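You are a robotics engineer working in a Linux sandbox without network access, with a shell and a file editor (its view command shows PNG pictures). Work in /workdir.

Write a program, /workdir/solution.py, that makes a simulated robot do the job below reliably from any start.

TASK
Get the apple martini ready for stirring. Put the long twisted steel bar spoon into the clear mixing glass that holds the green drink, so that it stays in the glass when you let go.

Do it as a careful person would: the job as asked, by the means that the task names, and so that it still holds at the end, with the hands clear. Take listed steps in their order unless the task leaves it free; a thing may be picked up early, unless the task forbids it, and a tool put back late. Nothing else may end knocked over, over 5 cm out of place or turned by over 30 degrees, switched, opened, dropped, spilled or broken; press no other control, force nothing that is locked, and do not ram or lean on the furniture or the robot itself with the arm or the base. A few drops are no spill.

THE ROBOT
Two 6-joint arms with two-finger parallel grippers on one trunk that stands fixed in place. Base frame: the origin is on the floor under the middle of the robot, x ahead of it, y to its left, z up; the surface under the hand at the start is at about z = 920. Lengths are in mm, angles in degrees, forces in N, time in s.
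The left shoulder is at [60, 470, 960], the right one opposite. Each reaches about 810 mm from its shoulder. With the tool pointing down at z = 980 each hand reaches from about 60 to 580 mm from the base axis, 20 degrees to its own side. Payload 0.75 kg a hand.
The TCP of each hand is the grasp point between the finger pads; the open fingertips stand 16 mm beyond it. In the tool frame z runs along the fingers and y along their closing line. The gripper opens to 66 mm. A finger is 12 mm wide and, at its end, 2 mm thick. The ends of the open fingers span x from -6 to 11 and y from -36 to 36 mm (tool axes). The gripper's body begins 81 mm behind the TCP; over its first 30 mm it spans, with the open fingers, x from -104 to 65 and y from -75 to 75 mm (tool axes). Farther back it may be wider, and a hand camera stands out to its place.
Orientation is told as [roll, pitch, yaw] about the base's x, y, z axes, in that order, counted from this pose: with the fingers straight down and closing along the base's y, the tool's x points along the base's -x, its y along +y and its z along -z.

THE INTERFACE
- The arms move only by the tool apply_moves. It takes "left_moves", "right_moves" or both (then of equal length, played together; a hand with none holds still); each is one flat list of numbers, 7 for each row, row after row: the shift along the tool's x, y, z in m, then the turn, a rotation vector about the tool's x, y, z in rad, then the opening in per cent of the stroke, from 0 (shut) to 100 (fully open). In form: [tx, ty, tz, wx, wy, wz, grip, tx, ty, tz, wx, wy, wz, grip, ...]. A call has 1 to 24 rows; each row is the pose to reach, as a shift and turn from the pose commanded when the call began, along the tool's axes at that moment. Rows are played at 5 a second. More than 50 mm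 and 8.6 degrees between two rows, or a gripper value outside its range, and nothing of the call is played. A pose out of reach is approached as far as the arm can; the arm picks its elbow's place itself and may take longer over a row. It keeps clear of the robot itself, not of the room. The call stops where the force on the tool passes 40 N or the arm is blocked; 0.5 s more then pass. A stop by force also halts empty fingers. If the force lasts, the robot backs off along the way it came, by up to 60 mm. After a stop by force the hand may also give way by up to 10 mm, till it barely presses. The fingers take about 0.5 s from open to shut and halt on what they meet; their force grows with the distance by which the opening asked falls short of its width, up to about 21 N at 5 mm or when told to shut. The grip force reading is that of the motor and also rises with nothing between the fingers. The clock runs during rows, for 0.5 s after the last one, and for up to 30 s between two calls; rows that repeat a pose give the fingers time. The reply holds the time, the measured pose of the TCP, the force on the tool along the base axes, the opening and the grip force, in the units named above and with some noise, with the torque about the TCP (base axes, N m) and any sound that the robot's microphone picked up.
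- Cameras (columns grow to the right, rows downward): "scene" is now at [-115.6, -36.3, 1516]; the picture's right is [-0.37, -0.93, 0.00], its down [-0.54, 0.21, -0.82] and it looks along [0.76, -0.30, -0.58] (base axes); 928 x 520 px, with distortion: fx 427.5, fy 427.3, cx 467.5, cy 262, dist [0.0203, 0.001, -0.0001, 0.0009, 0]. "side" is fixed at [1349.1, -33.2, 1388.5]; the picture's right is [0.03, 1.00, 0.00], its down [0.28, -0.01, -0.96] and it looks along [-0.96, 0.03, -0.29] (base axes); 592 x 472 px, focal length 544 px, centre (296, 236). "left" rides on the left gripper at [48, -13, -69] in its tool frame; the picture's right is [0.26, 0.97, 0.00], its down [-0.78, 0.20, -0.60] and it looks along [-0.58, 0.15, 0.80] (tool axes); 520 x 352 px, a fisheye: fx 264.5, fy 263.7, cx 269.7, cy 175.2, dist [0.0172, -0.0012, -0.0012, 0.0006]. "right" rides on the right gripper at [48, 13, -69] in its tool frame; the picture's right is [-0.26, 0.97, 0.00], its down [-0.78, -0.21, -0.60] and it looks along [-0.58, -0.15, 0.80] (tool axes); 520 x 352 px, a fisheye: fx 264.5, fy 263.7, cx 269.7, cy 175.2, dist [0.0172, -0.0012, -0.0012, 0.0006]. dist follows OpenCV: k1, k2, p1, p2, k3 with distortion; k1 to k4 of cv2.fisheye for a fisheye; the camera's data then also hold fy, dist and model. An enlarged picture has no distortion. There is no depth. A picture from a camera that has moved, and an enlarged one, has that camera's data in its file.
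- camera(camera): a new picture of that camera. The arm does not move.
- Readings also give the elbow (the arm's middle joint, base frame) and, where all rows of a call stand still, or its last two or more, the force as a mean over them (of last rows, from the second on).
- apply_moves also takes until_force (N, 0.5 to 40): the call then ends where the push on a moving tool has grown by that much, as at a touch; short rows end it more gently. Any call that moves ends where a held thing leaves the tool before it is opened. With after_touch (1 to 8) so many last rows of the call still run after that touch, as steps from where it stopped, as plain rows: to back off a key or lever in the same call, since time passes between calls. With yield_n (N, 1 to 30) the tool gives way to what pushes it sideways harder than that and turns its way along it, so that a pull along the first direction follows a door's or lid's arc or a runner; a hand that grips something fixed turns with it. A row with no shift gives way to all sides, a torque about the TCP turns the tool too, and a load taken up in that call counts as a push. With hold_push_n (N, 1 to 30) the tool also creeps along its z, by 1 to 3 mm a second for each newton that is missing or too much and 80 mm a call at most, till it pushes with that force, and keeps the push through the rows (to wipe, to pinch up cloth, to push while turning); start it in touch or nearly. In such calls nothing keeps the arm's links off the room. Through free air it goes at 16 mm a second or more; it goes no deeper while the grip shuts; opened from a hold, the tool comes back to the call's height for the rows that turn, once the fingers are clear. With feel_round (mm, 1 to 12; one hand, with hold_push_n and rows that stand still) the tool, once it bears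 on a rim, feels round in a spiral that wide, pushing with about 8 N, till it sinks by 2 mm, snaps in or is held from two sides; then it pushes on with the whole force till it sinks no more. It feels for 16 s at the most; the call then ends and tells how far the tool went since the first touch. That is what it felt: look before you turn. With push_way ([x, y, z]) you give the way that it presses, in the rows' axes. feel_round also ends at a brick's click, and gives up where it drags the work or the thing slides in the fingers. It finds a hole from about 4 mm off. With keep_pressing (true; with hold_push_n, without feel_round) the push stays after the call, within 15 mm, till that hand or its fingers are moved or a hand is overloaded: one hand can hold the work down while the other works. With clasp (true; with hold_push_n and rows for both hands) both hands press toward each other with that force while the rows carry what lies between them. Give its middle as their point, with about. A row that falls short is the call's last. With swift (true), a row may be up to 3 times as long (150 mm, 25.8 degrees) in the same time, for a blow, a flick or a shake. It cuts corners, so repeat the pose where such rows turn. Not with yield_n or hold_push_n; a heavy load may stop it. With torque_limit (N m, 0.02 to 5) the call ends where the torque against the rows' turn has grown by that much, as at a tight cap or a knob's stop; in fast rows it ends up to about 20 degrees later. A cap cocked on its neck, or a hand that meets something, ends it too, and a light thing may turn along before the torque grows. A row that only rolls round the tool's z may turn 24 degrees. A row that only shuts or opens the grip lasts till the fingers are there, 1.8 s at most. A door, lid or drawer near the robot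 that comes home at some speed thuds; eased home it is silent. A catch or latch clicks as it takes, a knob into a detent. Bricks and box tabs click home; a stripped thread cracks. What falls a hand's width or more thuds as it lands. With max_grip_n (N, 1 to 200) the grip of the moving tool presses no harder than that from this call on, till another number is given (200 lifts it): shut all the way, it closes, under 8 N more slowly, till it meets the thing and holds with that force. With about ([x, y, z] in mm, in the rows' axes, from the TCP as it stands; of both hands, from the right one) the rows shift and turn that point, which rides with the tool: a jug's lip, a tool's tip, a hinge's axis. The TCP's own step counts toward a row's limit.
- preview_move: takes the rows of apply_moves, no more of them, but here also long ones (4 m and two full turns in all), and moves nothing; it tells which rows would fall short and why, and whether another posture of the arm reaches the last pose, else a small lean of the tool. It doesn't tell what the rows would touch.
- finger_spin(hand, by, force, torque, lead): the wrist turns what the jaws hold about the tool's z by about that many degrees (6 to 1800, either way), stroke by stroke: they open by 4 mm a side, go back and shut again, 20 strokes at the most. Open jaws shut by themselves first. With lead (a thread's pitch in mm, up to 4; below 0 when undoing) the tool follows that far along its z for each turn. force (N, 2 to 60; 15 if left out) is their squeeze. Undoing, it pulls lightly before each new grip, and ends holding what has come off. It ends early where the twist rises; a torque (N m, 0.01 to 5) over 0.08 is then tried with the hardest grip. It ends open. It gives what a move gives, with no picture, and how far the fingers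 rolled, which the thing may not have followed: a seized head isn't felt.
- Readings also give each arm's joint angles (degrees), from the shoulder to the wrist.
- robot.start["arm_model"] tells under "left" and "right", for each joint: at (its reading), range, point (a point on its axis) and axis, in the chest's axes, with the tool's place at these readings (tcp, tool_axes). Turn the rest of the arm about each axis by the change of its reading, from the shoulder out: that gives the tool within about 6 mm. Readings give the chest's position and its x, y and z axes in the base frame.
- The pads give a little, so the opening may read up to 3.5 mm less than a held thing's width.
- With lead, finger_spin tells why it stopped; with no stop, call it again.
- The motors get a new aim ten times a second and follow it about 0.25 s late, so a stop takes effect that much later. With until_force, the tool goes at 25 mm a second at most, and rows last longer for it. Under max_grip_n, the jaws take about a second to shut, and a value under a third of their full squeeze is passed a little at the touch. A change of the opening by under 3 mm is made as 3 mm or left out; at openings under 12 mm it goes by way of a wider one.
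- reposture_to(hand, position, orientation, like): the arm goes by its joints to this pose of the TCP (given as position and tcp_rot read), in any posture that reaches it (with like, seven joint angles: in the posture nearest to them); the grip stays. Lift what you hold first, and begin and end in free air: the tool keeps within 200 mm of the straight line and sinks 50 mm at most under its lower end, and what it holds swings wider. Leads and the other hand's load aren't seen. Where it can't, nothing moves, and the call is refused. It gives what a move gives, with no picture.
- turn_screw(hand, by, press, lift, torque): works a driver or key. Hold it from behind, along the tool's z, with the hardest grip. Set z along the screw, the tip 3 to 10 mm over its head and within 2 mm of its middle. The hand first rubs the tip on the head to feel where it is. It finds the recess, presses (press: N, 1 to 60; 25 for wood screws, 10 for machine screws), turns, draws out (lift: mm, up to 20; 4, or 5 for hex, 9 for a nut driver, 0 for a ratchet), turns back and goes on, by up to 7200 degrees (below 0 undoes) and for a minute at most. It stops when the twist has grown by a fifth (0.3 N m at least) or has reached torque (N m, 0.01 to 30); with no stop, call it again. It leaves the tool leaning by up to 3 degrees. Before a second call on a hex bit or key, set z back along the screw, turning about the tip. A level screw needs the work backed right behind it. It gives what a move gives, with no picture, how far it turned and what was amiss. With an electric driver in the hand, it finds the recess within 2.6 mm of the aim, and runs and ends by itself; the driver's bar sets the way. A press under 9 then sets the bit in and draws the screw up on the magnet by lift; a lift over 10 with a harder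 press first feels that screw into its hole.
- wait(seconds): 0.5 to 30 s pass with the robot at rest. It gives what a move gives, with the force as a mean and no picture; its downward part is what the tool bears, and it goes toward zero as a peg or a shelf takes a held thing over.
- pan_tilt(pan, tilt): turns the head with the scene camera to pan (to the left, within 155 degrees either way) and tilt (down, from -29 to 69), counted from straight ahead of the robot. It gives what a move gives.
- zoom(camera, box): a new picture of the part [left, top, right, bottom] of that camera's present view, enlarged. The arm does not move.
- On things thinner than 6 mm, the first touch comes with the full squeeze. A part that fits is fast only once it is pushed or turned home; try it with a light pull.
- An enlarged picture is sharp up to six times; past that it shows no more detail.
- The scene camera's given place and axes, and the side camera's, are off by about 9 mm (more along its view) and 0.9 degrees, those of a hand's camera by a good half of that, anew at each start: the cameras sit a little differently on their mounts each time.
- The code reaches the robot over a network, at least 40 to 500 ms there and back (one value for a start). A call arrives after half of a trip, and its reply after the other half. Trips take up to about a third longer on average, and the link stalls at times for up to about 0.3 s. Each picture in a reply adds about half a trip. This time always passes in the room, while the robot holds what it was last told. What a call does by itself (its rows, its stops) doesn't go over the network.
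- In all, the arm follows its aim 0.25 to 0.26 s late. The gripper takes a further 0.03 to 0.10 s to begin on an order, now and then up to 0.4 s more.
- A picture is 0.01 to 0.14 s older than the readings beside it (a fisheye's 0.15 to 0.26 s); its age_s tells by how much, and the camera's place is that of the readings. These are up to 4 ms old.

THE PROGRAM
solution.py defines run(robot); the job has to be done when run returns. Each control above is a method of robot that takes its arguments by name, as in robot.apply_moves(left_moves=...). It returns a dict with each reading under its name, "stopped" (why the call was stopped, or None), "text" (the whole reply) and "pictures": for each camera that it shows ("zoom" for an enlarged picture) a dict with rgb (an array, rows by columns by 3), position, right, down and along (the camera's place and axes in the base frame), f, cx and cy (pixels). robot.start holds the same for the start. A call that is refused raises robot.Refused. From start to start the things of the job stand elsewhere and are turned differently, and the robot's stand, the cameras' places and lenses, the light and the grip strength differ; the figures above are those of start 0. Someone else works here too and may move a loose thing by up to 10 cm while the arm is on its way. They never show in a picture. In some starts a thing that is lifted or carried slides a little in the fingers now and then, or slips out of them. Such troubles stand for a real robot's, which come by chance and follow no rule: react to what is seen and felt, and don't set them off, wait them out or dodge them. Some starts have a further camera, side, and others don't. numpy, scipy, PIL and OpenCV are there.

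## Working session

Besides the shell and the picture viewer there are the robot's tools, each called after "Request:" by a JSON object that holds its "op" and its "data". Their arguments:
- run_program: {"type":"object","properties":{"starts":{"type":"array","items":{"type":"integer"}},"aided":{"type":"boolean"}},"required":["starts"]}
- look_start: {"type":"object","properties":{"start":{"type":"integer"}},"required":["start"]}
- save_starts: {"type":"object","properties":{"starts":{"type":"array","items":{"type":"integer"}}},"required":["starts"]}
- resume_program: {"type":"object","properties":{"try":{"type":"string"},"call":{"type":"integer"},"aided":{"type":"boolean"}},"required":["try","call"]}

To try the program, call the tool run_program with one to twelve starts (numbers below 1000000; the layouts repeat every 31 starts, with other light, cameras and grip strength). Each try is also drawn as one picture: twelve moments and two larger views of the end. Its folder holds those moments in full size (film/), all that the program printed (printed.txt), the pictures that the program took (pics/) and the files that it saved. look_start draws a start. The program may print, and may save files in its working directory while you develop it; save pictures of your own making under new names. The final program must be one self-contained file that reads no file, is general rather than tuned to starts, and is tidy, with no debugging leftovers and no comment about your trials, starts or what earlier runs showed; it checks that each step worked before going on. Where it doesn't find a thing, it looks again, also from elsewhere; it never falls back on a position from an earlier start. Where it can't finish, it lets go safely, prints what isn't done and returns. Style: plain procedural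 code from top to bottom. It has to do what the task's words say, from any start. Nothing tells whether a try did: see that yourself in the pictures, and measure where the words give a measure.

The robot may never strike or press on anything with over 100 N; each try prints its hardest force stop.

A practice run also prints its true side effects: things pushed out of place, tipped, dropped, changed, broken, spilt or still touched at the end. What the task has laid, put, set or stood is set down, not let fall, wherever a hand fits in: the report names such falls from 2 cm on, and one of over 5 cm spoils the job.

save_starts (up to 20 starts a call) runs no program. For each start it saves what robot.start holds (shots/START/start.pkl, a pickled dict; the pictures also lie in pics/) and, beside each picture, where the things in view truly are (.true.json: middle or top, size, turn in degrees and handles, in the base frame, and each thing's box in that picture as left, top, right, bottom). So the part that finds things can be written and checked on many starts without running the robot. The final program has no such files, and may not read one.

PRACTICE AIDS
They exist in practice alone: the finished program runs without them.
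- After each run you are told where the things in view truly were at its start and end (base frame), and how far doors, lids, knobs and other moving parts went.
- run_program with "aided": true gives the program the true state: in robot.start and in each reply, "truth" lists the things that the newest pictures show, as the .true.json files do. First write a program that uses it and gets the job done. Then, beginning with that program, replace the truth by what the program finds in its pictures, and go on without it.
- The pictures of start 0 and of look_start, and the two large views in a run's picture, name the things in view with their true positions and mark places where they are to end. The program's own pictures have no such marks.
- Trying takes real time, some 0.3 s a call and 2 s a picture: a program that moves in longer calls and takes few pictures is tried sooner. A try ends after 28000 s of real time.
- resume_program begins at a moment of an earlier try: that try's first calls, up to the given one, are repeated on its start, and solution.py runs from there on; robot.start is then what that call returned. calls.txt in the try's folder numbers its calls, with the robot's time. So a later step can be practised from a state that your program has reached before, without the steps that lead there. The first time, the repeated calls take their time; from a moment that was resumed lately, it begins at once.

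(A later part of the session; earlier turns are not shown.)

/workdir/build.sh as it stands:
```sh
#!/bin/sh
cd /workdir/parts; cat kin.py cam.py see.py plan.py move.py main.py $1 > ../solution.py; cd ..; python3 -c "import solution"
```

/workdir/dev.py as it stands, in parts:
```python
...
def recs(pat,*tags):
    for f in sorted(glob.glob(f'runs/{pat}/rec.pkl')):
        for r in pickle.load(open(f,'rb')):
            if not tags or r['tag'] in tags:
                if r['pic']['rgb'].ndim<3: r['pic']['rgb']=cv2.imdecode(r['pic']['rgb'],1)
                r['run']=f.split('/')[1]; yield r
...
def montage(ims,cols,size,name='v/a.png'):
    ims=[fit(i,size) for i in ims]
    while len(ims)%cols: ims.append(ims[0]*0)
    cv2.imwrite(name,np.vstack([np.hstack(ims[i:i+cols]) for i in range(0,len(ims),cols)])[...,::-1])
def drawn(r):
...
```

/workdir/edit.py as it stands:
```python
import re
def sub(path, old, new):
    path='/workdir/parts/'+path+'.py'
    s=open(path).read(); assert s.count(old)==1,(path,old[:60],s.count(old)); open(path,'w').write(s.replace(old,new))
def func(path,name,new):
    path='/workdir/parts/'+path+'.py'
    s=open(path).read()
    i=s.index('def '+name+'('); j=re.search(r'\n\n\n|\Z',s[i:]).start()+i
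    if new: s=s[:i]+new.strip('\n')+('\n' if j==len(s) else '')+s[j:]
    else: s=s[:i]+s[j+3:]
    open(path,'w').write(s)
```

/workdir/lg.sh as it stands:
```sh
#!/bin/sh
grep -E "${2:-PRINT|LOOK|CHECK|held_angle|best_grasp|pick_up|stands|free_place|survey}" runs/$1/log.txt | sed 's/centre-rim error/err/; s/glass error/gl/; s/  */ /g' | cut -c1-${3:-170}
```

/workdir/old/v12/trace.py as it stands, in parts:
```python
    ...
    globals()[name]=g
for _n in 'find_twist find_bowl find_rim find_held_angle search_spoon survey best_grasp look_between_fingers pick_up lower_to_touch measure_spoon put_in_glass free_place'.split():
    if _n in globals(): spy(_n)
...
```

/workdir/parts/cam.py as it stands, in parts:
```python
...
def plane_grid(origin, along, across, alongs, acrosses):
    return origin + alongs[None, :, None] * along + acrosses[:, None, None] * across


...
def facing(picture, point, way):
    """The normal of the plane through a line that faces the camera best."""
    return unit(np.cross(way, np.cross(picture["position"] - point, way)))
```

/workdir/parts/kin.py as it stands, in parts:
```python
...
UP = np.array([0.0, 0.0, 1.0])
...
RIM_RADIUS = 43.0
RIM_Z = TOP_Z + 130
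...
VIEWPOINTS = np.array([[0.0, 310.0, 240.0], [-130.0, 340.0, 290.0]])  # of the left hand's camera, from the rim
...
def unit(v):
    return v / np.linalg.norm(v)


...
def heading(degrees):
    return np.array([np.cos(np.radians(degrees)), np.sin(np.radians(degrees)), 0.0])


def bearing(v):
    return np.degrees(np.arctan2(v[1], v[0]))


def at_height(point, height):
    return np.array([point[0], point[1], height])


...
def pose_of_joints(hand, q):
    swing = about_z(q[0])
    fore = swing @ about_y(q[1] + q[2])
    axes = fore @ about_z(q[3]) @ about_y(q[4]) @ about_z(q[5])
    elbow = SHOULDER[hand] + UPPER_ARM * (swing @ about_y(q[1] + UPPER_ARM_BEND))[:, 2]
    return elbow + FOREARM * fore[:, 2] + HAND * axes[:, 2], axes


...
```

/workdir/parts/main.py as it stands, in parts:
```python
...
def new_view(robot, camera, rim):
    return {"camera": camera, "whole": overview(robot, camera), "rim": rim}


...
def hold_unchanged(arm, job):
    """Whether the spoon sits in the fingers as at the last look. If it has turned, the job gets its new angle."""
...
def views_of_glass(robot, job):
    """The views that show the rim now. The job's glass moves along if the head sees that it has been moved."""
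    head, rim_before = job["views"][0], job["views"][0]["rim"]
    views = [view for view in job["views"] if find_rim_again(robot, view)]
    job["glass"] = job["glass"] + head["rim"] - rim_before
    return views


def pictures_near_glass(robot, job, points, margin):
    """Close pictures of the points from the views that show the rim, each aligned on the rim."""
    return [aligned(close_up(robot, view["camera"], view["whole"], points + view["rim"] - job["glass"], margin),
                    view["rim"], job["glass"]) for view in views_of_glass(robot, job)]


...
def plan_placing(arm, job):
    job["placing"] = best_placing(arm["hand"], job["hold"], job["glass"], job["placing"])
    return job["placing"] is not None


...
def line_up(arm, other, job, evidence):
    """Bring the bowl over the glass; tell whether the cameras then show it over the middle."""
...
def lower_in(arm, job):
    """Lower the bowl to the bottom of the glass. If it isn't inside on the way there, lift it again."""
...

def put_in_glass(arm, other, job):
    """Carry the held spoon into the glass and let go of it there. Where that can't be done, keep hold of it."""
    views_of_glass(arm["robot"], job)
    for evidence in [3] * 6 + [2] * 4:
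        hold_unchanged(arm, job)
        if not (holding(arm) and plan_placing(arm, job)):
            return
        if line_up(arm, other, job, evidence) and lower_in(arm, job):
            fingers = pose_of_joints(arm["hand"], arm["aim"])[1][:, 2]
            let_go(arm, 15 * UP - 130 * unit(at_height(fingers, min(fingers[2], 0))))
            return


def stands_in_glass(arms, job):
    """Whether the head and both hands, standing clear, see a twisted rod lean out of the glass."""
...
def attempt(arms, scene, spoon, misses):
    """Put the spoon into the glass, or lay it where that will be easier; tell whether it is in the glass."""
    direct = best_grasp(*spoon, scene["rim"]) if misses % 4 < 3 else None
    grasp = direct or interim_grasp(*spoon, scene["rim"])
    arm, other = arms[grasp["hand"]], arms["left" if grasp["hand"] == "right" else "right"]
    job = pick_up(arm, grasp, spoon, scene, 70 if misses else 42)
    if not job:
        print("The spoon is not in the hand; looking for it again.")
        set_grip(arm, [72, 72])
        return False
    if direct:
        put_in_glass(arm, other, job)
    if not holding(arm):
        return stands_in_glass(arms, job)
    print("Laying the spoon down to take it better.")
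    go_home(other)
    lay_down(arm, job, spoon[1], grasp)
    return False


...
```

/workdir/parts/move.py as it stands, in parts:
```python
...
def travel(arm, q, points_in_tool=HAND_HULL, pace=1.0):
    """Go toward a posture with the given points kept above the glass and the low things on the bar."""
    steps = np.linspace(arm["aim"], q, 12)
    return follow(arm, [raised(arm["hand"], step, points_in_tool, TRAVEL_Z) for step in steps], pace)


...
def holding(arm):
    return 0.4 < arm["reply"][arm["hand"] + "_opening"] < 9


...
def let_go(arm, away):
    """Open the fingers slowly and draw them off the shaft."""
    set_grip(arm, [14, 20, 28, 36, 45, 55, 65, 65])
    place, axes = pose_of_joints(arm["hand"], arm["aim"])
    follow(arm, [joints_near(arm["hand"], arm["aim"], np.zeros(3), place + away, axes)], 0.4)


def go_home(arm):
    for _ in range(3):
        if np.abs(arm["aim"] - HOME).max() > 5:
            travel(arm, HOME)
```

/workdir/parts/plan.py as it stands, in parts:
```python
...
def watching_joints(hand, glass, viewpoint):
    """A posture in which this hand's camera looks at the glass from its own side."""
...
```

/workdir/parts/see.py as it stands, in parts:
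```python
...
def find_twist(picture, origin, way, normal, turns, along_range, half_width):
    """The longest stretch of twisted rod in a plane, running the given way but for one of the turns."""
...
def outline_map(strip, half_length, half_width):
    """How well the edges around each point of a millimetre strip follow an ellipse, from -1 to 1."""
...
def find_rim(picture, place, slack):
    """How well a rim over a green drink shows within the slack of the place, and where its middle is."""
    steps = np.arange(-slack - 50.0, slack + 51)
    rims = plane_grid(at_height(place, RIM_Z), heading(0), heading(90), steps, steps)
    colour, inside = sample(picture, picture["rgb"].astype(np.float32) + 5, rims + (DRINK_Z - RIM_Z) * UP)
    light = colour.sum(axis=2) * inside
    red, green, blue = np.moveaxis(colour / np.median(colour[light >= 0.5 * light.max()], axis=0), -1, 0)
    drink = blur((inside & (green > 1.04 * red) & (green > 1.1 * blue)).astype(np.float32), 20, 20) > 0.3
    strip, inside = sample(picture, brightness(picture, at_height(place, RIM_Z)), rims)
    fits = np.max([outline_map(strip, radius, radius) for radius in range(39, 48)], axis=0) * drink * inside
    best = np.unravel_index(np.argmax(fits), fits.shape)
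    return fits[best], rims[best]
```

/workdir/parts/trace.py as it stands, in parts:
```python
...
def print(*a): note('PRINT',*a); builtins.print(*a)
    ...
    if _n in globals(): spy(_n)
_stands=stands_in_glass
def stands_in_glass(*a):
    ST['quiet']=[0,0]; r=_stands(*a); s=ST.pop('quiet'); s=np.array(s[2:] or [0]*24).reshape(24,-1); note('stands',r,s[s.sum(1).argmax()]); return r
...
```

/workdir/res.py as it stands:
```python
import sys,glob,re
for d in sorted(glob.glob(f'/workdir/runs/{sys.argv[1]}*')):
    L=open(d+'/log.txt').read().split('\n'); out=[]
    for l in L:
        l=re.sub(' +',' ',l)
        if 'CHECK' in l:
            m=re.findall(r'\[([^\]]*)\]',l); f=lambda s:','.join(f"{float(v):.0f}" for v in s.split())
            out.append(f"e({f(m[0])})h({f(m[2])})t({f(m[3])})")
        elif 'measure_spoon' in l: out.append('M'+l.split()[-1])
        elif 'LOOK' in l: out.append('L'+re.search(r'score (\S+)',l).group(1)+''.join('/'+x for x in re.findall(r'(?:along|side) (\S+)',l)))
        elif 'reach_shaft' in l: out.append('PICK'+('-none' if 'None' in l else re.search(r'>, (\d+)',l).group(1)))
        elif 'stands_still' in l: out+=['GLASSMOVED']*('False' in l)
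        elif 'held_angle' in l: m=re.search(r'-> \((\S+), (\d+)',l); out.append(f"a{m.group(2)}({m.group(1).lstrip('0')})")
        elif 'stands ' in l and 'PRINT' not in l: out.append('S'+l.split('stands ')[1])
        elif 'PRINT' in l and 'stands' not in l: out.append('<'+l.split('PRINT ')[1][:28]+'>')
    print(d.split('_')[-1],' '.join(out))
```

Request:
{"op": "run_program", "data": {"starts": [79,59,155,141,142,101,105,115,120,127,200,213], "aided": true}}

```text
start 79: the program ran to its end; ended at 128 s after 94 calls; force stops 0; side effects: none; picture: runs/015_start79/film.png
truly, at the start (base frame, mm): bar spoon middle [536.0, -199.0, 932.0], turned -171.0 degrees; mixing glass middle [500.0, 2.0, 985.0], turned -22.0 degrees; ice tongs middle [608.0, -465.0, 931.0], turned -87.0 degrees; measuring jug middle [670.0, 373.0, 974.0], turned -78.0 degrees
truly, at the end (base frame, mm): bar spoon middle [489.0, 37.0, 1049.0], turned -70.0 degrees; mixing glass middle [500.0, 2.0, 985.0], turned -22.0 degrees; measuring jug middle [670.0, 373.0, 974.0], turned -78.0 degrees; measuring teaspoon middle [599.0, 185.0, 923.0], turned -81.0 degrees; ice tongs middle [608.0, -465.0, 931.0], turned -87.0 degrees
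The spoon is not in the hand; looking for it again.
The spoon has turned in the fingers.
The bar spoon stands in the mixing glass.
calls 94 time 121.4

start 59: the program ran to its end; ended at 92 s after 71 calls; force stops 0; side effects: none; picture: runs/015_start59/film.png
truly, at the start (base frame, mm): bar spoon middle [378.0, -141.0, 932.0], turned 100.0 degrees; mixing glass middle [484.0, 78.0, 985.0], turned -72.0 degrees; ice tongs middle [608.0, -415.0, 931.0], turned -87.0 degrees; measuring jug middle [670.0, 423.0, 974.0], turned -78.0 degrees
truly, at the end (base frame, mm): bar spoon middle [511.0, 99.0, 1047.0], turned -143.0 degrees; mixing glass middle [484.0, 78.0, 985.0], turned -72.0 degrees; measuring jug middle [670.0, 423.0, 974.0], turned -78.0 degrees; measuring teaspoon middle [599.0, 235.0, 923.0], turned -81.0 degrees; ice tongs middle [608.0, -415.0, 931.0], turned -87.0 degrees
The bar spoon stands in the mixing glass.
calls 71 time 86.6

start 155: the program ran to its end; ended at 124 s after 76 calls; force stops 0; side effects: none; picture: runs/015_start155/film.png
truly, at the start (base frame, mm): bar spoon middle [522.0, 65.0, 932.0], turned -171.0 degrees; mixing glass middle [485.0, -98.0, 985.0], turned 115.0 degrees; ice tongs middle [608.0, -415.0, 931.0], turned -87.0 degrees; measuring jug middle [670.0, 423.0, 974.0], turned -78.0 degrees
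truly, at the end (base frame, mm): bar spoon middle [450.0, -82.0, 1046.0], turned -20.0 degrees; mixing glass middle [485.0, -98.0, 985.0], turned 115.0 degrees; measuring teaspoon middle [599.0, 235.0, 923.0], turned -81.0 degrees; ice tongs middle [608.0, -415.0, 931.0], turned -87.0 degrees; measuring tablespoon middle [682.0, 226.0, 925.0], turned -86.0 degrees; measuring jug middle [670.0, 423.0, 974.0], turned -78.0 degrees
The bar spoon stands in the mixing glass.
calls 76 time 114.4

start 141: the program ran to its end; ended at 121 s after 96 calls; force stops 0; side effects: none; picture: runs/015_start141/film.png
truly, at the start (base frame, mm): bar spoon middle [536.0, -199.0, 932.0], turned -171.0 degrees; mixing glass middle [500.0, 2.0, 985.0], turned -22.0 degrees; ice tongs middle [608.0, -465.0, 931.0], turned -87.0 degrees; measuring jug middle [670.0, 373.0, 974.0], turned -78.0 degrees
truly, at the end (base frame, mm): bar spoon middle [528.0, -17.0, 1047.0], turned 152.0 degrees; mixing glass middle [500.0, 2.0, 985.0], turned -22.0 degrees; measuring jug middle [670.0, 373.0, 974.0], turned -78.0 degrees; measuring teaspoon middle [599.0, 185.0, 923.0], turned -81.0 degrees
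The spoon is not in the hand; looking for it again.
The bar spoon stands in the mixing glass.
calls 96 time 116.1

start 142: the program ran to its end; ended at 106 s after 86 calls; force stops 0; side effects: none; picture: runs/015_start142/film.png
truly, at the start (base frame, mm): bar spoon middle [517.0, -115.0, 932.0], turned 166.0 degrees; mixing glass middle [465.0, 54.0, 985.0], turned -30.0 degrees; ice tongs middle [608.0, -365.0, 931.0], turned -87.0 degrees; measuring jug middle [670.0, 473.0, 974.0], turned -78.0 degrees; measuring teaspoon middle [599.0, 285.0, 923.0], turned -81.0 degrees
truly, at the end (base frame, mm): bar spoon middle [489.0, 79.0, 1047.0], turned -128.0 degrees; mixing glass middle [465.0, 54.0, 985.0], turned -30.0 degrees; ice tongs middle [608.0, -365.0, 931.0], turned -87.0 degrees; measuring teaspoon middle [599.0, 285.0, 923.0], turned -81.0 degrees
The spoon is not in the hand; looking for it again.
The bar spoon stands in the mixing glass.
calls 86 time 102.4

start 101: the program ran to its end; ended at 104 s after 97 calls; force stops 0; side effects: none; picture: runs/015_start101/film.png
truly, at the start (base frame, mm): bar spoon middle [414.0, -44.0, 932.0], turned -111.0 degrees; mixing glass middle [571.0, 35.0, 985.0], turned 36.0 degrees; ice tongs middle [658.0, -415.0, 931.0], turned -87.0 degrees
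truly, at the end (base frame, mm): bar spoon middle [558.0, 67.0, 1047.0], turned -66.0 degrees; mixing glass middle [571.0, 35.0, 985.0], turned 36.0 degrees; measuring teaspoon middle [649.0, 235.0, 923.0], turned -81.0 degrees; measuring jug middle [720.0, 423.0, 974.0], turned -78.0 degrees; ice tongs middle [658.0, -415.0, 931.0], turned -87.0 degrees; measuring tablespoon middle [732.0, 226.0, 925.0], turned -86.0 degrees
The spoon is not in the hand; looking for it again.
The bar spoon stands in the mixing glass.
calls 97 time 102.5

start 105: the program ran to its end; ended at 81 s after 77 calls; force stops 0; side effects: none; picture: runs/015_start105/film.png
truly, at the start (base frame, mm): bar spoon middle [488.0, 154.0, 932.0], turned -176.0 degrees; mixing glass middle [418.0, 38.0, 985.0], turned -69.0 degrees; ice tongs middle [608.0, -365.0, 931.0], turned -87.0 degrees; measuring jug middle [670.0, 473.0, 974.0], turned -78.0 degrees; measuring teaspoon middle [599.0, 285.0, 923.0], turned -81.0 degrees
truly, at the end (base frame, mm): bar spoon middle [412.0, 5.0, 1047.0], turned 79.0 degrees; mixing glass middle [418.0, 38.0, 985.0], turned -69.0 degrees
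The bar spoon stands in the mixing glass.
calls 77 time 79.2

start 115: the program ran to its end; ended at 116 s after 89 calls; force stops 0; side effects: none; picture: runs/015_start115/film.png
truly, at the start (base frame, mm): bar spoon middle [452.0, 165.0, 932.0], turned -79.0 degrees; mixing glass middle [538.0, -58.0, 985.0], turned 82.0 degrees; ice tongs middle [608.0, -415.0, 931.0], turned -87.0 degrees; measuring jug middle [670.0, 423.0, 974.0], turned -78.0 degrees
truly, at the end (base frame, mm): bar spoon middle [518.0, -86.0, 1047.0], turned 50.0 degrees; mixing glass middle [538.0, -58.0, 985.0], turned 82.0 degrees; measuring teaspoon middle [599.0, 235.0, 923.0], turned -81.0 degrees; ice tongs middle [608.0, -415.0, 931.0], turned -87.0 degrees; measuring tablespoon middle [682.0, 226.0, 925.0], turned -86.0 degrees; measuring jug middle [670.0, 423.0, 974.0], turned -78.0 degrees
The spoon is not in the hand; looking for it again.
The bar spoon stands in the mixing glass.
calls 89 time 112.5

start 120: the program ran to its end; ended at 79 s after 75 calls; force stops 0; side effects: none; picture: runs/015_start120/film.png
truly, at the start (base frame, mm): bar spoon middle [258.0, -93.0, 932.0], turned -82.0 degrees; mixing glass middle [470.0, -7.0, 985.0], turned 42.0 degrees; ice tongs middle [558.0, -465.0, 931.0], turned -87.0 degrees; measuring jug middle [620.0, 373.0, 974.0], turned -78.0 degrees; lemon half middle [615.0, 676.0, 932.0], turned -90.0 degrees; lemon half middle [585.0, 727.0, 932.0], turned 50.0 degrees
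truly, at the end (base frame, mm): bar spoon middle [496.0, 16.0, 1047.0], turned -135.0 degrees; mixing glass middle [470.0, -7.0, 985.0], turned 42.0 degrees; measuring jug middle [620.0, 373.0, 974.0], turned -78.0 degrees; measuring teaspoon middle [549.0, 185.0, 923.0], turned -81.0 degrees; ice tongs middle [558.0, -465.0, 931.0], turned -87.0 degrees
The bar spoon stands in the mixing glass.
calls 75 time 75.6

start 127: the program ran to its end; ended at 147 s after 129 calls; force stops 0; side effects: none; picture: runs/015_start127/film.png
truly, at the start (base frame, mm): bar spoon middle [492.0, -131.0, 932.0], turned 138.0 degrees; mixing glass middle [520.0, 58.0, 985.0], turned -51.0 degrees; ice tongs middle [608.0, -365.0, 931.0], turned -87.0 degrees; measuring jug middle [670.0, 473.0, 974.0], turned -78.0 degrees; measuring teaspoon middle [599.0, 285.0, 923.0], turned -81.0 degrees
truly, at the end (base frame, mm): bar spoon middle [498.0, 84.0, 1047.0], turned -57.0 degrees; mixing glass middle [520.0, 58.0, 985.0], turned -51.0 degrees; measuring teaspoon middle [599.0, 285.0, 923.0], turned -81.0 degrees; measuring jug middle [670.0, 473.0, 974.0], turned -78.0 degrees; ice tongs middle [608.0, -365.0, 931.0], turned -87.0 degrees; measuring tablespoon middle [682.0, 276.0, 925.0], turned -86.0 degrees
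The spoon is not in the hand; looking for it again.
A move stopped early: stopped in row 10 (right hand): the held thing left the tool; the commanded pose is now the measured one
The spoon is not in the hand; looking for it again.
The bar spoon stands in the mixing glass.
calls 129 time 144.2

start 200: the program ran to its end; ended at 113 s after 93 calls; force stops 0; side effects: none; picture: runs/015_start200/film.png
truly, at the start (base frame, mm): bar spoon middle [314.0, -115.0, 932.0], turned 97.0 degrees; mixing glass middle [540.0, -139.0, 985.0], turned 135.0 degrees; ice tongs middle [608.0, -415.0, 931.0], turned -87.0 degrees; measuring jug middle [670.0, 423.0, 974.0], turned -78.0 degrees
truly, at the end (base frame, mm): bar spoon middle [569.0, -121.0, 1047.0], turned -144.0 degrees; mixing glass middle [540.0, -139.0, 985.0], turned 135.0 degrees; ice tongs middle [608.0, -415.0, 931.0], turned -87.0 degrees; measuring teaspoon middle [599.0, 235.0, 923.0], turned -81.0 degrees; measuring tablespoon middle [682.0, 226.0, 925.0], turned -86.0 degrees
The spoon is not in the hand; looking for it again.
The bar spoon stands in the mixing glass.
calls 93 time 110.4

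start 213: the program ran to its end; ended at 116 s after 84 calls; force stops 0; side effects: none; picture: runs/015_start213/film.png
truly, at the start (base frame, mm): bar spoon middle [258.0, -93.0, 932.0], turned -82.0 degrees; mixing glass middle [470.0, -7.0, 985.0], turned 42.0 degrees; ice tongs middle [558.0, -465.0, 931.0], turned -87.0 degrees; measuring jug middle [620.0, 373.0, 974.0], turned -78.0 degrees; lemon half middle [615.0, 676.0, 932.0], turned -90.0 degrees; lemon half middle [585.0, 727.0, 932.0], turned 50.0 degrees
truly, at the end (base frame, mm): bar spoon middle [488.0, 22.0, 1047.0], turned -126.0 degrees; mixing glass middle [470.0, -7.0, 985.0], turned 42.0 degrees; measuring jug middle [620.0, 373.0, 974.0], turned -78.0 degrees; measuring teaspoon middle [549.0, 185.0, 923.0], turned -81.0 degrees; ice tongs middle [558.0, -465.0, 931.0], turned -87.0 degrees
The bar spoon stands in the mixing glass.
calls 84 time 107.5
```

```bash
cd /workdir && python3 res.py 015 | sed 's/<The spoon is not in the hand>//g; s/ a[0-9]*([0-9.]*)//g'; mkdir -p old/v15 && cp parts/*.py old/v15/
```

```text
start101 L71/9/-2 L38/11/2 PICK-none  L72/-14/5 L74/-15/4 L62/-11/4 L54/1/3 PICK186 M3 e(-1,6,1)h(193,88,-1)t(18,2,47) M3 e(5,2,2)h(189,86,2)t(10,0,19) M3 e(1,2,-4)h(195,86,3)t(2,-8,-103) STrue [46 13 86]
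start105 L48/-13/5 L31/-11/5 L27/-11/4 L29/1/4 PICK201 M3 e(-2,-2,-2)h(209,88,2)t(-2,-31,32) M3 e(-9,-4,6)h(198,89,4)t(-2,-4,36) M3 e(-1,1,-14)h(223,90,3)t(10,18,-117) STrue [82 92 42]
start115 L71/-22/-43 L32/7/2 PICK-none  L72/-7/-2 L60/-0/0 L55/-13/0 L51/-7/2 PICK210 M3 e(3,-7,3)h(212,93,4)t(15,7,42) M3 e(-2,-6,6)h(210,94,6)t(3,1,27) M3 e(1,3,-8)h(228,91,7)t(15,15,-112) STrue [35 79 8]
start120 L99/-21/7 L74/-25/5 L69/-21/4 L58/-21/3 PICK193 M3 e(-8,-3,8)h(205,78,2)t(2,14,31) M3 e(-5,1,-2)h(212,78,2)t(-8,-7,-101) STrue [78 39 66]
start127 L68/-24/3 L34/-7/2 PICK-none  L68/0/5 L59/14/2 L52/14/1 L36/19/-1 PICK201 <A move stopped early: stoppe>  L74/-0/5 L62/16/1 L57/18/1 L44/15/-1 PICK197 M3 e(0,-0,0)h(181,82,1)t(-5,26,60) M3 e(2,0,1)h(172,81,1)t(2,-4,51) M3 e(-1,-2,-1)h(179,81,3)t(4,-11,-100) STrue [39 7 91]
start141 L32/-26/7 PICK-none  L50/-14/-6 L45/-16/-7 L38/-8/-8 L29/0/-9 PICK201 M3 e(-9,5,5)h(215,98,-2)t(24,7,65) M3 e(-5,5,3)h(213,97,-0)t(-4,3,56) M3 e(-2,4,2)h(217,98,2)t(-12,6,-96) STrue [49 37 42]
start142 L54/-4/1 L29/-26/12 PICK-none  L55/-0/1 L47/-3/1 L44/-9/0 L37/-6/-0 PICK195 M3 e(0,0,1)h(202,88,-0)t(8,-3,35) M3 e(-0,1,-1)h(201,89,0)t(-8,-7,-90) STrue [76 29 62]
start155 L36/10/13 L39/10/11 L43/5/10 L42/18/10 PICK186 M3 e(14,2,4)h(195,104,-5)t(-34,-37,58) M3 e(9,3,4)h(194,103,-6)t(-6,-7,37) M3 e(3,1,-3)h(199,104,-2)t(12,3,-104) STrue [ 2 69]
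start200 L67/21/-1 L86/14/-2 PICK-none  L69/-3/-2 L56/-4/-2 L47/10/-3 L37/10/-3 PICK201 M3 e(5,2,1)h(191,78,-1)t(9,20,56) M3 e(5,5,1)h(190,79,-1)t(-1,2,22) M3 e(1,0,-4)h(197,76,-1)t(-6,-12,-103) STrue [69 21 72]
start213 L98/-22/2 L81/-17/-0 L68/-37/-2 L52/-16/-3 PICK201 M3 e(1,-2,1)h(207,80,4)t(-17,4,30) M3 e(2,-2,-1)h(209,80,4)t(-3,-1,38) M3 e(-2,-1,0)h(212,80,5)t(-13,-6,-99) STrue [79 20 63]
start59 L78/12/5 L66/7/3 L56/16/2 L52/13/0 PICK195 M3 e(6,1,0)h(190,84,-4)t(-2,4,45) M3 e(-1,3,-4)h(193,83,-6)t(-13,-6,-97) STrue [93 60 74]
start79 L54/-21/-8 L22/78/-8 PICK-none  L53/-15/-9 L52/-1/-13 L60/0/-13 L50/0/-13 PICK186 <The spoon has turned in the > M3 e(-12,-5,-2)h(211,101,1)t(9,-13,30) M3 e(-6,-4,-2)h(209,102,2)t(0,-2,40) M0 e(-8,-2,4)h(209,102,2)t(9,-8,-92) STrue [23 12 87]
```

```bash
cd /workdir && tail -19 runs/015_start155/log.txt | sed 's/  */ /g' | cut -c1-135; python3 - <<'EOF'
exec(open('dev.py').read())
print(watching_joints('left',np.array([485.,-98]),VIEWPOINTS[1]))
R=list(recs('015_start155')); ims=[drawn(r) for r in R[-10:] ]
montage(ims,5,(380,280))
EOF
```

```text
 91.6 #57 move left 1 p=[444.4, -50.2, 1118.2] q=[-52.4 33.4 87.7 4.3 -59.8 12.4] F=[-9.4, 11.2, 2.8] o=3.0 bar=[448.0, -87.0, 1064.0] 
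 92.8 #58 move left 1 p=[445.1, -51.0, 1113.4] q=[-52.4 33.9 87.7 4.3 -59.9 12.3] F=[-8.0, 9.6, 4.0] o=3.0 bar=[449.0, -87.0, 1060.0] y
 94.0 #59 move left 1 p=[445.2, -51.1, 1113.3] q=[-52.4 33.9 87.7 4.4 -59.9 12.3] F=[-5.1, 5.3, 3.9] o=3.0 bar=[449.0, -87.0, 1060.0] y
 95.2 #60 move left 1 p=[445.3, -50.9, 1112.3] q=[-52.4 34.2 87.6 4.4 -60.4 12.3] F=[-9.6, 11.7, 6.5] o=3.0 bar=[449.0, -88.0, 1059.0] 
 95.2 #60 lower_to_touch -> 10.02
 98.2 #61 move left 8 p=[446.7, -53.2, 1103.7] q=[-52.4 34.8 87.6 4.4 -59.9 12.4] F=[-6.5, 7.2, 3.5] o=42.9 bar=[450.0, -82.0, 1046.0] 
 102.0 #62 move left 14 p=[378.1, 49.5, 1106.3] q=[-51.1 15.7 119.9 5. -71.9 12.3] F=[8.1, -11.6, -5.0] o=42.9 bar=[450.0, -82.0, 1046.
 107.9 #63 move left 24 p=[488.1, 186.5, 1191.0] q=[-35.9 -7.1 110. -29.2 -12.4 -54.5] F=[-11.0, 5.6, -5.2] o=42.9 bar=[450.0, -82.0, 1
 112.3 #64 move left 17 p=[395.8, 210.4, 1265.0] q=[ -21.1 -18.9 99.6 -59.7 44.7 -118.4] F=[0.2, -3.1, -7.0] o=42.9 bar=[450.0, -82.0, 
 114.4 #65 move right 5 p=[393.2, -355.3, 1276.4] q=[-13.1 -21. 100.1 74.5 76.3 104.7] F=[10.8, -3.1, 8.4] o=65.9 bar=[450.0, -82.0, 10
 114.4 #68 find_rim (pic34) -> (0.86, [ 493. -101. 1050.])
 114.4 #69 find_rim (pic35) -> (0.44, [ 551.5 -165.2 1050. ])
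 114.4 #70 find_rim (pic36) -> (0.45, [ 552.5 -167.2 1050. ])
 114.4 #71 find_rim (pic37) -> (0.44, [ 551.5 -166.2 1050. ])
 114.4 #72 find_rim (pic38) -> (0.94, [ 480.5 -102.2 1050. ])
 114.4 #73 find_rim (pic39) -> (0.93, [ 480.5 -101.2 1050. ])
 114.4 #74 find_rim (pic40) -> (0.94, [ 480.5 -102.2 1050. ])
 114.4 #76 stands True [ 2 69]
 114.4 #76 PRINT The bar spoon stands in the mixing glass.
[ -28.   -20.8   99.6  -55.    39.  -124.6]
```

View /workdir/v/a.png

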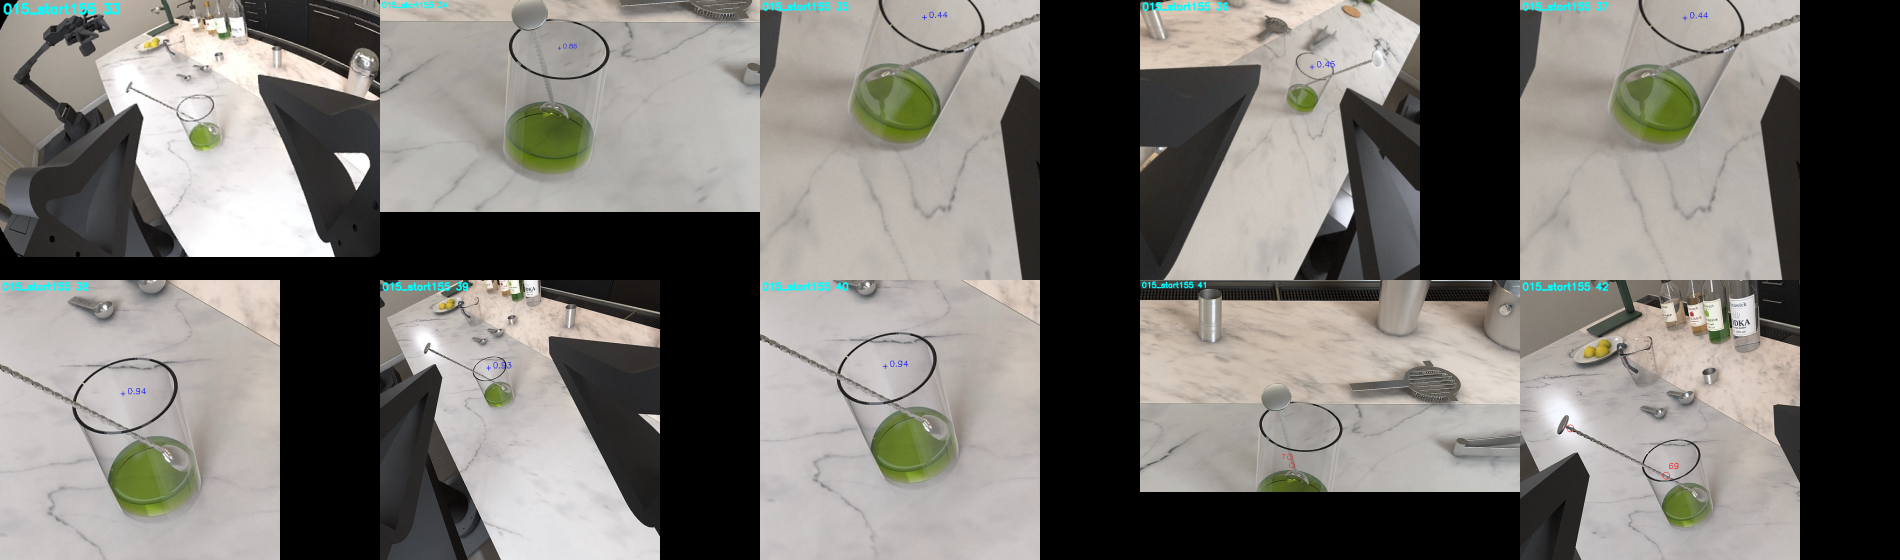

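```bash
cd /workdir && python3 - <<'EOF'
from edit import *
sub('see','''    """How well a rim over a green drink shows within the slack of the place, and where its middle is."""
''','''    """How well a rim over a green drink shows within the slack of the place, and where its middle is.

    An error in the camera's height scales the rim; one in its tilt also stretches it."""
''')
sub('see','''    rims = plane_grid(at_height(place, RIM_Z), heading(0), heading(90), steps, steps)
''','''    sight = heading(bearing(place - picture["position"]))
    rims = plane_grid(at_height(place, RIM_Z), sight, np.cross(UP, sight), steps, steps)
''')
sub('see','''    fits = np.max([outline_map(strip, radius, radius) for radius in range(39, 48)], axis=0) * drink * inside
''','''    sizes = {(along, across) for across in range(39, 49) for along in (across, round(across ** 2 / RIM_RADIUS))}
    fits = np.max([outline_map(strip, *size) for size in sizes], axis=0) * drink * inside
''')
func('main','stands_in_glass','''
def views_of_standing_spoon(arms, job):
    """With both hands standing clear, how many of the three cameras see the same twisted rod lean out of the glass."""
    robot = arms["left"]["robot"]
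    for arm in arms.values():
        travel(arm, watching_joints(arm["hand"], job["glass"], VIEWPOINTS[1]))
    job["views"][1:] = [new_view(robot, hand, job["glass"]) for hand in arms]
    around = [[0, 0, -50], *([x, y, 115] for x in (-65, 65) for y in (-65, 65))]
    pictures = pictures_near_glass(robot, job, job["glass"] + around, 50)
    counts = []
    for degrees in range(0, 360, 15):
        rest, way = job["glass"] + (RIM_RADIUS - 5) * heading(degrees), unit(0.65 * heading(degrees) + UP)
        rods = [find_twist(picture, rest, way, facing(picture, rest, way), range(-6, 7, 2), (-80, 125), 10)
                for picture in pictures]
        counts.append(sum(rod["score"] > 22 for rod in rods))
    return max(counts)
''')
func('main','put_in_glass','''
def put_in_glass(arm, other, job):
    """Carry the held spoon into the glass and let go of it there; tell whether that came about."""
    views_of_glass(arm["robot"], job)
    for evidence in [3] * 6 + [2] * 4:
        hold_unchanged(arm, job)
        if not (holding(arm) and plan_placing(arm, job)):
            return False
        if line_up(arm, other, job, evidence) and lower_in(arm, job):
            fingers = pose_of_joints(arm["hand"], arm["aim"])[1][:, 2]
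            let_go(arm, 15 * UP - 130 * unit(at_height(fingers, min(fingers[2], 0))))
            return True
    return False
''')
sub('main','''    if direct:
        put_in_glass(arm, other, job)
    if not holding(arm):
        return stands_in_glass(arms, job)
''','''    if direct and put_in_glass(arm, other, job):
        return views_of_standing_spoon(arms, job) >= 1
    if not holding(arm):
        print("The spoon has slipped out of the fingers.")
        return views_of_standing_spoon(arms, job) >= 2
''')
s=open('parts/trace.py').read().replace('stands_in_glass','views_of_standing_spoon'); open('parts/trace.py','w').write(s)
EOF
cat > t6.py <<'EOF'
exec(open('dev.py').read())
n=0;t0=time.time()
for pat in ('015*','014_start62','014_start93','013_start59'):
    for r in recs(pat):
        for name,pic,a,res in r.get('calls',[]):
            if name=='find_rim':
                f,rim=find_rim({**pic,'rgb':r['pic']['rgb']},*a); n+=1; d=np.linalg.norm(rim-res[1])
                if (abs(f-res[0])>0.1 or d>4) and max(f,res[0])>0.25: print(r['run'],r['pic']['id'],r['pic']['cam'],a[1],f"{res[0]:.2f}->{f:.2f} moved {d:.0f}")
print(n,time.time()-t0)
EOF
python3 t6.py | tail -40
```

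```text
015_start101 51 left 60 0.71->0.74 moved 5
015_start101 52 left 190 0.68->0.71 moved 4
015_start101 53 left 60 0.70->0.74 moved 5
015_start105 19 right 60 0.52->0.69 moved 4
015_start105 20 right 190 0.48->0.64 moved 11
015_start105 21 right 60 0.51->0.69 moved 4
015_start105 26 right 60 0.55->0.73 moved 11
015_start105 27 right 190 0.52->0.64 moved 13
015_start105 28 right 60 0.56->0.72 moved 11
015_start105 33 right 60 0.51->0.71 moved 4
015_start105 34 right 190 0.46->0.63 moved 6
015_start105 35 right 60 0.51->0.71 moved 4
015_start105 42 right 60 0.57->0.75 moved 4
015_start105 43 right 190 0.55->0.69 moved 4
015_start105 44 right 60 0.57->0.74 moved 4
015_start115 1 scene 260 0.56->0.47 moved 5
015_start115 11 scene 260 0.56->0.47 moved 5
015_start155 35 left 60 0.44->0.43 moved 12
015_start155 36 left 190 0.45->0.54 moved 12
015_start200 29 left 60 0.69->0.86 moved 0
015_start200 30 left 190 0.64->0.82 moved 2
015_start200 31 left 60 0.68->0.87 moved 0
015_start200 36 left 60 0.64->0.81 moved 3
015_start200 41 left 60 0.65->0.85 moved 2
015_start59 35 right 60 0.63->0.74 moved 6
015_start59 36 right 190 0.61->0.81 moved 7
015_start59 37 right 60 0.63->0.86 moved 6
014_start62 42 left 60 0.44->0.45 moved 6
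014_start62 43 left 190 0.46->0.61 moved 17
014_start62 44 left 60 0.44->0.45 moved 5
014_start93 57 left 60 0.43->0.44 moved 6
014_start93 58 left 190 0.37->0.44 moved 7
014_start93 59 left 60 0.43->0.44 moved 6
013_start59 42 right 60 0.63->0.81 moved 4
013_start59 43 right 190 0.60->0.80 moved 4
013_start59 44 right 60 0.63->0.85 moved 5
382 101.22293281555176
```

```bash
cd /workdir && python3 - <<'EOF'
from edit import *
sub('see','range(39, 49)','range(39, 53)')
EOF
sed -i "s/for pat in .*/for pat in ('015_start1[05]5','014_start62','014_start93'):/; s/(abs(f-res\[0\])>0.1 or d>4) and/a[1]==190 and/" t6.py && python3 t6.py | tail -14
cat > parts/inject.py <<'EOF'

# ---- fault injection (development only) ----
_attempt=attempt; _search=search_spoon; _pick=pick_up
def search_spoon(robot,camera,*a):
    return None if camera=='scene' and not ST.get('first') else _search(robot,camera,*a)
def attempt(arms,scene,spoon,misses):
    if not ST.get('first'):
        ST['first']=1
        print('empty glass views',views_of_standing_spoon(arms,{'glass':scene['rim'],'views':[scene]}))
        for a in arms.values(): go_home(a)
    return _attempt(arms,scene,spoon,misses)
def pick_up(arm,grasp,spoon,scene,doubt):
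    job=_pick(arm,grasp,spoon,scene,doubt)
    if job:
        d=95*heading(1000*spoon[0][0]); scene['rim']=scene['rim']+d; job['glass']=job['glass']+d; print('belief shifted',d)
    return job
EOF
./build.sh "trace.py inject.py"
```

```text
015_start105 20 right 190 0.48->0.64 moved 11
015_start105 27 right 190 0.52->0.64 moved 13
015_start105 34 right 190 0.46->0.63 moved 6
015_start105 43 right 190 0.55->0.69 moved 4
015_start155 36 left 190 0.45->0.77 moved 11
015_start155 39 right 190 0.93->0.93 moved 0
014_start62 30 right 190 0.79->0.78 moved 3
014_start62 43 left 190 0.46->0.82 moved 12
014_start62 46 right 190 0.88->0.88 moved 1
014_start93 40 right 190 0.94->0.94 moved 0
014_start93 58 left 190 0.37->0.72 moved 12
014_start93 61 right 190 0.92->0.92 moved 0
101 40.49951457977295
```

Request:
{"op": "run_program", "data": {"starts": [63,65,68,73,81,186], "aided": true}}

```text
start 63: the program ran to its end; ended at 143 s after 122 calls; force stops 0; side effects: none; picture: runs/016_start63/film.png
truly, at the start (base frame, mm): bar spoon middle [330.0, 132.0, 932.0], turned -82.0 degrees; mixing glass middle [474.0, -115.0, 985.0], turned -47.0 degrees; ice tongs middle [558.0, -415.0, 931.0], turned -87.0 degrees; measuring jug middle [620.0, 423.0, 974.0], turned -78.0 degrees; measuring teaspoon middle [549.0, 235.0, 923.0], turned -81.0 degrees
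truly, at the end (base frame, mm): bar spoon middle [460.0, -78.0, 1048.0], turned -53.0 degrees; mixing glass middle [474.0, -115.0, 985.0], turned -47.0 degrees; ice tongs middle [558.0, -415.0, 931.0], turned -87.0 degrees; measuring teaspoon middle [549.0, 235.0, 923.0], turned -81.0 degrees; measuring tablespoon middle [632.0, 226.0, 925.0], turned -86.0 degrees
empty glass views 0
belief shifted [-93.8  15.    0. ]
The bar spoon stands in the mixing glass.
calls 122 time 139.0

start 65: the program ran to its end; ended at 144 s after 119 calls; force stops 0; side effects: none; picture: runs/016_start65/film.png
truly, at the start (base frame, mm): bar spoon middle [492.0, -131.0, 932.0], turned 138.0 degrees; mixing glass middle [520.0, 58.0, 985.0], turned -51.0 degrees; ice tongs middle [608.0, -365.0, 931.0], turned -87.0 degrees; measuring jug middle [670.0, 473.0, 974.0], turned -78.0 degrees; measuring teaspoon middle [599.0, 285.0, 923.0], turned -81.0 degrees
truly, at the end (base frame, mm): bar spoon middle [483.0, 68.0, 1049.0], turned -24.0 degrees; mixing glass middle [520.0, 58.0, 985.0], turned -51.0 degrees; measuring teaspoon middle [599.0, 285.0, 923.0], turned -81.0 degrees; ice tongs middle [608.0, -365.0, 931.0], turned -87.0 degrees; measuring jug middle [670.0, 473.0, 974.0], turned -78.0 degrees; measuring tablespoon middle [682.0, 276.0, 925.0], turned -86.0 degrees
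empty glass views 0
The spoon is not in the hand; looking for it again.
belief shifted [-68.6  65.7   0. ]
The spoon has turned in the fingers.
The bar spoon stands in the mixing glass.
calls 119 time 140.8

start 68: the program ran to its end; ended at 143 s after 113 calls; force stops 0; side effects: none; picture: runs/016_start68/film.png
truly, at the start (base frame, mm): bar spoon middle [426.0, 191.0, 932.0], turned -75.0 degrees; mixing glass middle [548.0, 108.0, 985.0], turned 179.0 degrees; ice tongs middle [658.0, -415.0, 931.0], turned -87.0 degrees
truly, at the end (base frame, mm): bar spoon middle [576.0, 89.0, 1047.0], turned 142.0 degrees; mixing glass middle [548.0, 108.0, 985.0], turned 178.0 degrees; measuring jug middle [720.0, 423.0, 974.0], turned -78.0 degrees; measuring teaspoon middle [649.0, 235.0, 923.0], turned -81.0 degrees
empty glass views 0
The spoon is not in the hand; looking for it again.
belief shifted [ 83.7 -44.9   0. ]
The bar spoon stands in the mixing glass.
calls 113 time 140.2

start 73: the program ran to its end; ended at 180 s after 138 calls; force stops 0; side effects: none; picture: runs/016_start73/film.png
truly, at the start (base frame, mm): bar spoon middle [514.0, -198.0, 932.0], turned 90.0 degrees; mixing glass middle [376.0, -30.0, 985.0], turned -144.0 degrees; ice tongs middle [608.0, -415.0, 931.0], turned -87.0 degrees; measuring jug middle [670.0, 423.0, 974.0], turned -78.0 degrees
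truly, at the end (base frame, mm): bar spoon middle [400.0, -6.0, 1047.0], turned -127.0 degrees; mixing glass middle [376.0, -30.0, 985.0], turned -144.0 degrees
empty glass views 0
A move stopped early: stopped in row 13 (right hand): the held thing left the tool; the commanded pose is now the measured one
The spoon is not in the hand; looking for it again.
belief shifted [88.5 34.6  0. ]
The bar spoon stands in the mixing glass.
calls 138 time 177.5

start 81: the program ran to its end; ended at 157 s after 111 calls; force stops 0; side effects: none; picture: runs/016_start81/film.png
truly, at the start (base frame, mm): bar spoon middle [504.0, -164.0, 932.0], turned 133.0 degrees; mixing glass middle [466.0, 61.0, 985.0], turned -51.0 degrees; ice tongs middle [608.0, -465.0, 931.0], turned -87.0 degrees; measuring jug middle [670.0, 373.0, 974.0], turned -78.0 degrees
truly, at the end (base frame, mm): bar spoon middle [435.0, 75.0, 1047.0], turned -29.0 degrees; mixing glass middle [466.0, 61.0, 985.0], turned -51.0 degrees; measuring jug middle [670.0, 373.0, 974.0], turned -78.0 degrees
empty glass views 0
The spoon is not in the hand; looking for it again.
belief shifted [ 79.3 -52.4   0. ]
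The spoon has turned in the fingers.
The bar spoon stands in the mixing glass.
calls 111 time 153.2

start 186: the program ran to its end; ended at 36 s after 23 calls; force stops 0; side effects: none; picture: runs/016_start186/film.png
truly, at the start (base frame, mm): bar spoon middle [522.0, 65.0, 932.0], turned -171.0 degrees; mixing glass middle [485.0, -98.0, 985.0], turned 115.0 degrees; ice tongs middle [608.0, -415.0, 931.0], turned -87.0 degrees; measuring jug middle [670.0, 423.0, 974.0], turned -78.0 degrees
truly, at the end (base frame, mm): bar spoon middle [522.0, 65.0, 932.0], turned -171.0 degrees; mixing glass middle [485.0, -98.0, 985.0], turned 115.0 degrees; ice tongs middle [608.0, -415.0, 931.0], turned -87.0 degrees; measuring jug middle [670.0, 423.0, 974.0], turned -78.0 degrees
Not done: the bar spoon was not found.
calls 23 time 36.0
```

```bash
cd /workdir && ./lg.sh 016_start186 "find_twist|find_bowl|search" 70; python3 - <<'EOF'
import re,glob,numpy as np
rows=[];nlooks=[]
for d in sorted(glob.glob('/workdir/runs/01[0-5]*')):
    L=open(d+'/log.txt').read().split('\n'); n=0; rim=0
    for i,l in enumerate(L):
        if 'search_spoon' in l:
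            n+=1
            if 'find_bowl' in L[i-1]:
                b=sorted(float(re.search(r'-> \((\S+),',L[i-k]).group(1)) for k in (1,2)); s=[float(re.search(r'score=(\S+)',L[i-k]).group(1)) for k in (4,3)]
                rows.append((s[0],s[1],b[1],b[1]-b[0],'None' in l,d[-12:]))
        if ' survey ' in l: nlooks.append(n); n=0
A=np.array([r[:4] for r in rows]); print(len(rows),'min',A.min(0),'p5',np.percentile(A,5,axis=0),'median',np.median(A,0)); print([r for r in rows if r[4]]); print(np.bincount(nlooks))
print(sorted(rows,key=lambda r:r[3])[:4])
EOF
python3 res.py 016 | sed 's/<The spoon is not in the hand>//g; s/ a[0-9]*([0-9.]*)//g; s/ L[0-9][-0-9/]*//g'
```

```text
 11.4 #12 find_twist (pic8) -> {score=4.96 ends=[[630.8 0.5 932. ] [66
 11.4 #12 search_spoon (pic7, pic8) -> None
 24.4 #16 find_twist (pic10) -> {score=15.01 ends=[[436.1 38.3 932. ] 
 24.4 #16 search_spoon (pic9, pic10) -> None
108 min [2.385e+01 2.141e+01 2.900e-01 1.000e-02] p5 [36.9155 93.522   0.71    0.2035] median [ 92.545 120.08    0.78    0.48 ]
[(23.85, 21.41, 0.29, 0.009999999999999953, True, '/013_start61')]
[ 0 62 45]
[(23.85, 21.41, 0.29, 0.009999999999999953, True, '/013_start61'), (31.41, 117.53, 0.74, 0.13, False, '015_start142'), (114.69, 114.53, 0.69, 0.1499999999999999, False, '/014_start74'), (90.83, 116.66, 0.75, 0.17000000000000004, False, '014_start111')]
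start186 <Not done: the bar spoon was >
start63 S0 [0 2 4] <empty glass views 0> PICK201 <belief shifted [-93.8 15. 0.> M2 e(-26,14,-5)h(210,70,4)t(50,-34,57) M3 e(-19,2,-0)h(206,71,4)t(4,-8,57) M3 e(-15,-0,0)h(206,73,4)t(7,3,42) M2 e(-1,-2,-4)h(206,72,4)t(24,-5,-101) S2 [25 17 94]
start65 S0 [0 3] <empty glass views 0> PICK-none  PICK174 <belief shifted [-68.6 65.7 0> <The spoon has turned in the > M3 e(1,6,2)h(177,58,-1)t(23,-20,28) M3 e(2,3,1)h(175,57,0)t(3,-4,34) M3 e(4,3,-4)h(183,58,2)t(9,-5,-104) S2 [10 59 46]
start68 S0 [1 2 1] <empty glass views 0> PICK-none  PICK201 <belief shifted [ 83.7 -44.9 > M3 e(7,1,-0)h(198,79,4)t(12,-10,50) M3 e(8,-4,0)h(196,80,4)t(1,-2,22) M3 e(3,-0,-8)h(204,78,5)t(-9,12,-106) S3 [42 52 45]
start73 S0 [6 2 1] <empty glass views 0> PICK201 <A move stopped early: stoppe>  PICK189 <belief shifted [88.5 34.6 0.> M3 e(0,4,5)h(198,69,-1)t(18,10,33) M3 e(-1,1,1)h(203,68,-1)t(-2,-2,35) M3 e(-3,3,-2)h(207,66,-2)t(-5,-10,-99) S3 [ 89 69 107]
start81 S0 [3 1 1] <empty glass views 0> PICK-none  PICK201 <belief shifted [ 79.3 -52.4 > <The spoon has turned in the > M3 e(1,1,5)h(213,62,1)t(1,-10,33) M3 e(2,2,-5)h(219,62,4)t(4,-2,-104) S2 [ 5 34 67]
```

```bash
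cd /workdir && cat > t7.py <<'EOF'
exec(open('dev.py').read())
rows=[]
for r in recs('01[0-6]*'):
    c=r.get('calls',[])
    if [x[0] for x in c]==['find_twist','find_bowl','find_bowl'] and c[0][3]['score']>45:
        L=np.linalg.norm(np.diff(c[0][3]['ends'],axis=0))
        e=sorted([(float(x[3][0]),float((x[3][1]-x[2][0])@x[2][1])) for x in c[1:]])[::-1]
        rows.append((e[0][0]-e[1][0],L,*e[0],*e[1],r['run'][-9:],r['pic']['cam']))
rows.sort()
for x in rows[:10]: print(np.round(x[:6],2).tolist(),x[6:])
A=np.array([x[:6] for x in rows]); print('true offs',np.percentile(A[:,3],[0,5,50,95,100]),'len',np.percentile(A[:,1],[0,5,50,95,100]))
for k in (0,0.005,0.01): print(k,np.sort(A[:,2]-k*abs(A[:,3])-A[:,4]+k*abs(A[:,5]))[:5].round(2).tolist())
for r in recs('016*'):
    for name,pic,a,res in r.get('calls',[]):
        if name=='find_twist' and a[-1]==320 and r['pic']['cam']!='scene':
            p={**pic,'rgb':r['pic']['rgb']}
            print(r['run'],pic['cam'],[round(float(find_twist(p,a[0]+dz*UP,*a[1:])['score'])) for dz in (-60,-40,-20,0,20,40,60)])
EOF
python3 t7.py
```

```text
[0.13, 250.0, 0.74, -13.0, 0.61, -7.0] ('_start142', 'scene')
[0.15, 227.0, 0.69, 20.0, 0.54, -18.0] ('4_start74', 'scene')
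[0.18, 214.0, 0.75, -4.0, 0.58, -12.0] ('_start111', 'scene')
[0.19, 220.0, 0.75, 3.0, 0.56, -19.0] ('_start105', 'scene')
[0.2, 227.0, 0.71, 7.0, 0.51, -22.0] ('4_start74', 'scene')
[0.21, 223.0, 0.79, 4.0, 0.58, -20.0] ('_start155', 'scene')
[0.22, 242.0, 0.75, -10.0, 0.53, -6.0] ('4_start93', 'scene')
[0.23, 227.02, 0.73, 8.0, 0.5, -9.0] ('_start124', 'scene')
[0.23, 229.0, 0.71, 2.0, 0.48, -22.0] ('4_start66', 'scene')
[0.24, 223.0, 0.66, -3.0, 0.42, -22.0] ('2_start35', 'scene')
true offs [-17.  -13.   -0.    8.3  20. ] len [192. 201. 213. 243. 251.]
0 [0.13, 0.15, 0.18, 0.19, 0.2]
0.005 [0.1, 0.14, 0.2, 0.21, 0.22]
0.01 [0.07, 0.13, 0.16, 0.18, 0.2]
016_start186 left [2, 2, 4, 6, 9, 16, 23]
016_start186 right [11, 14, 15, 15, 13, 10, 7]
016_start63 left [93, 100, 94, 73, 41, 19, 22]
016_start65 left [10, 15, 28, 38, 45, 38, 21]
016_start68 left [6, 5, 16, 40, 60, 74, 70]
016_start73 left [2, 3, 3, 2, 2, 2, 2]
016_start73 right [59, 71, 74, 61, 38, 15, 9]
016_start81 left [7, 5, 5, 5, 5, 5, 5]
016_start81 right [92, 103, 84, 45, 14, 8, 7]
```

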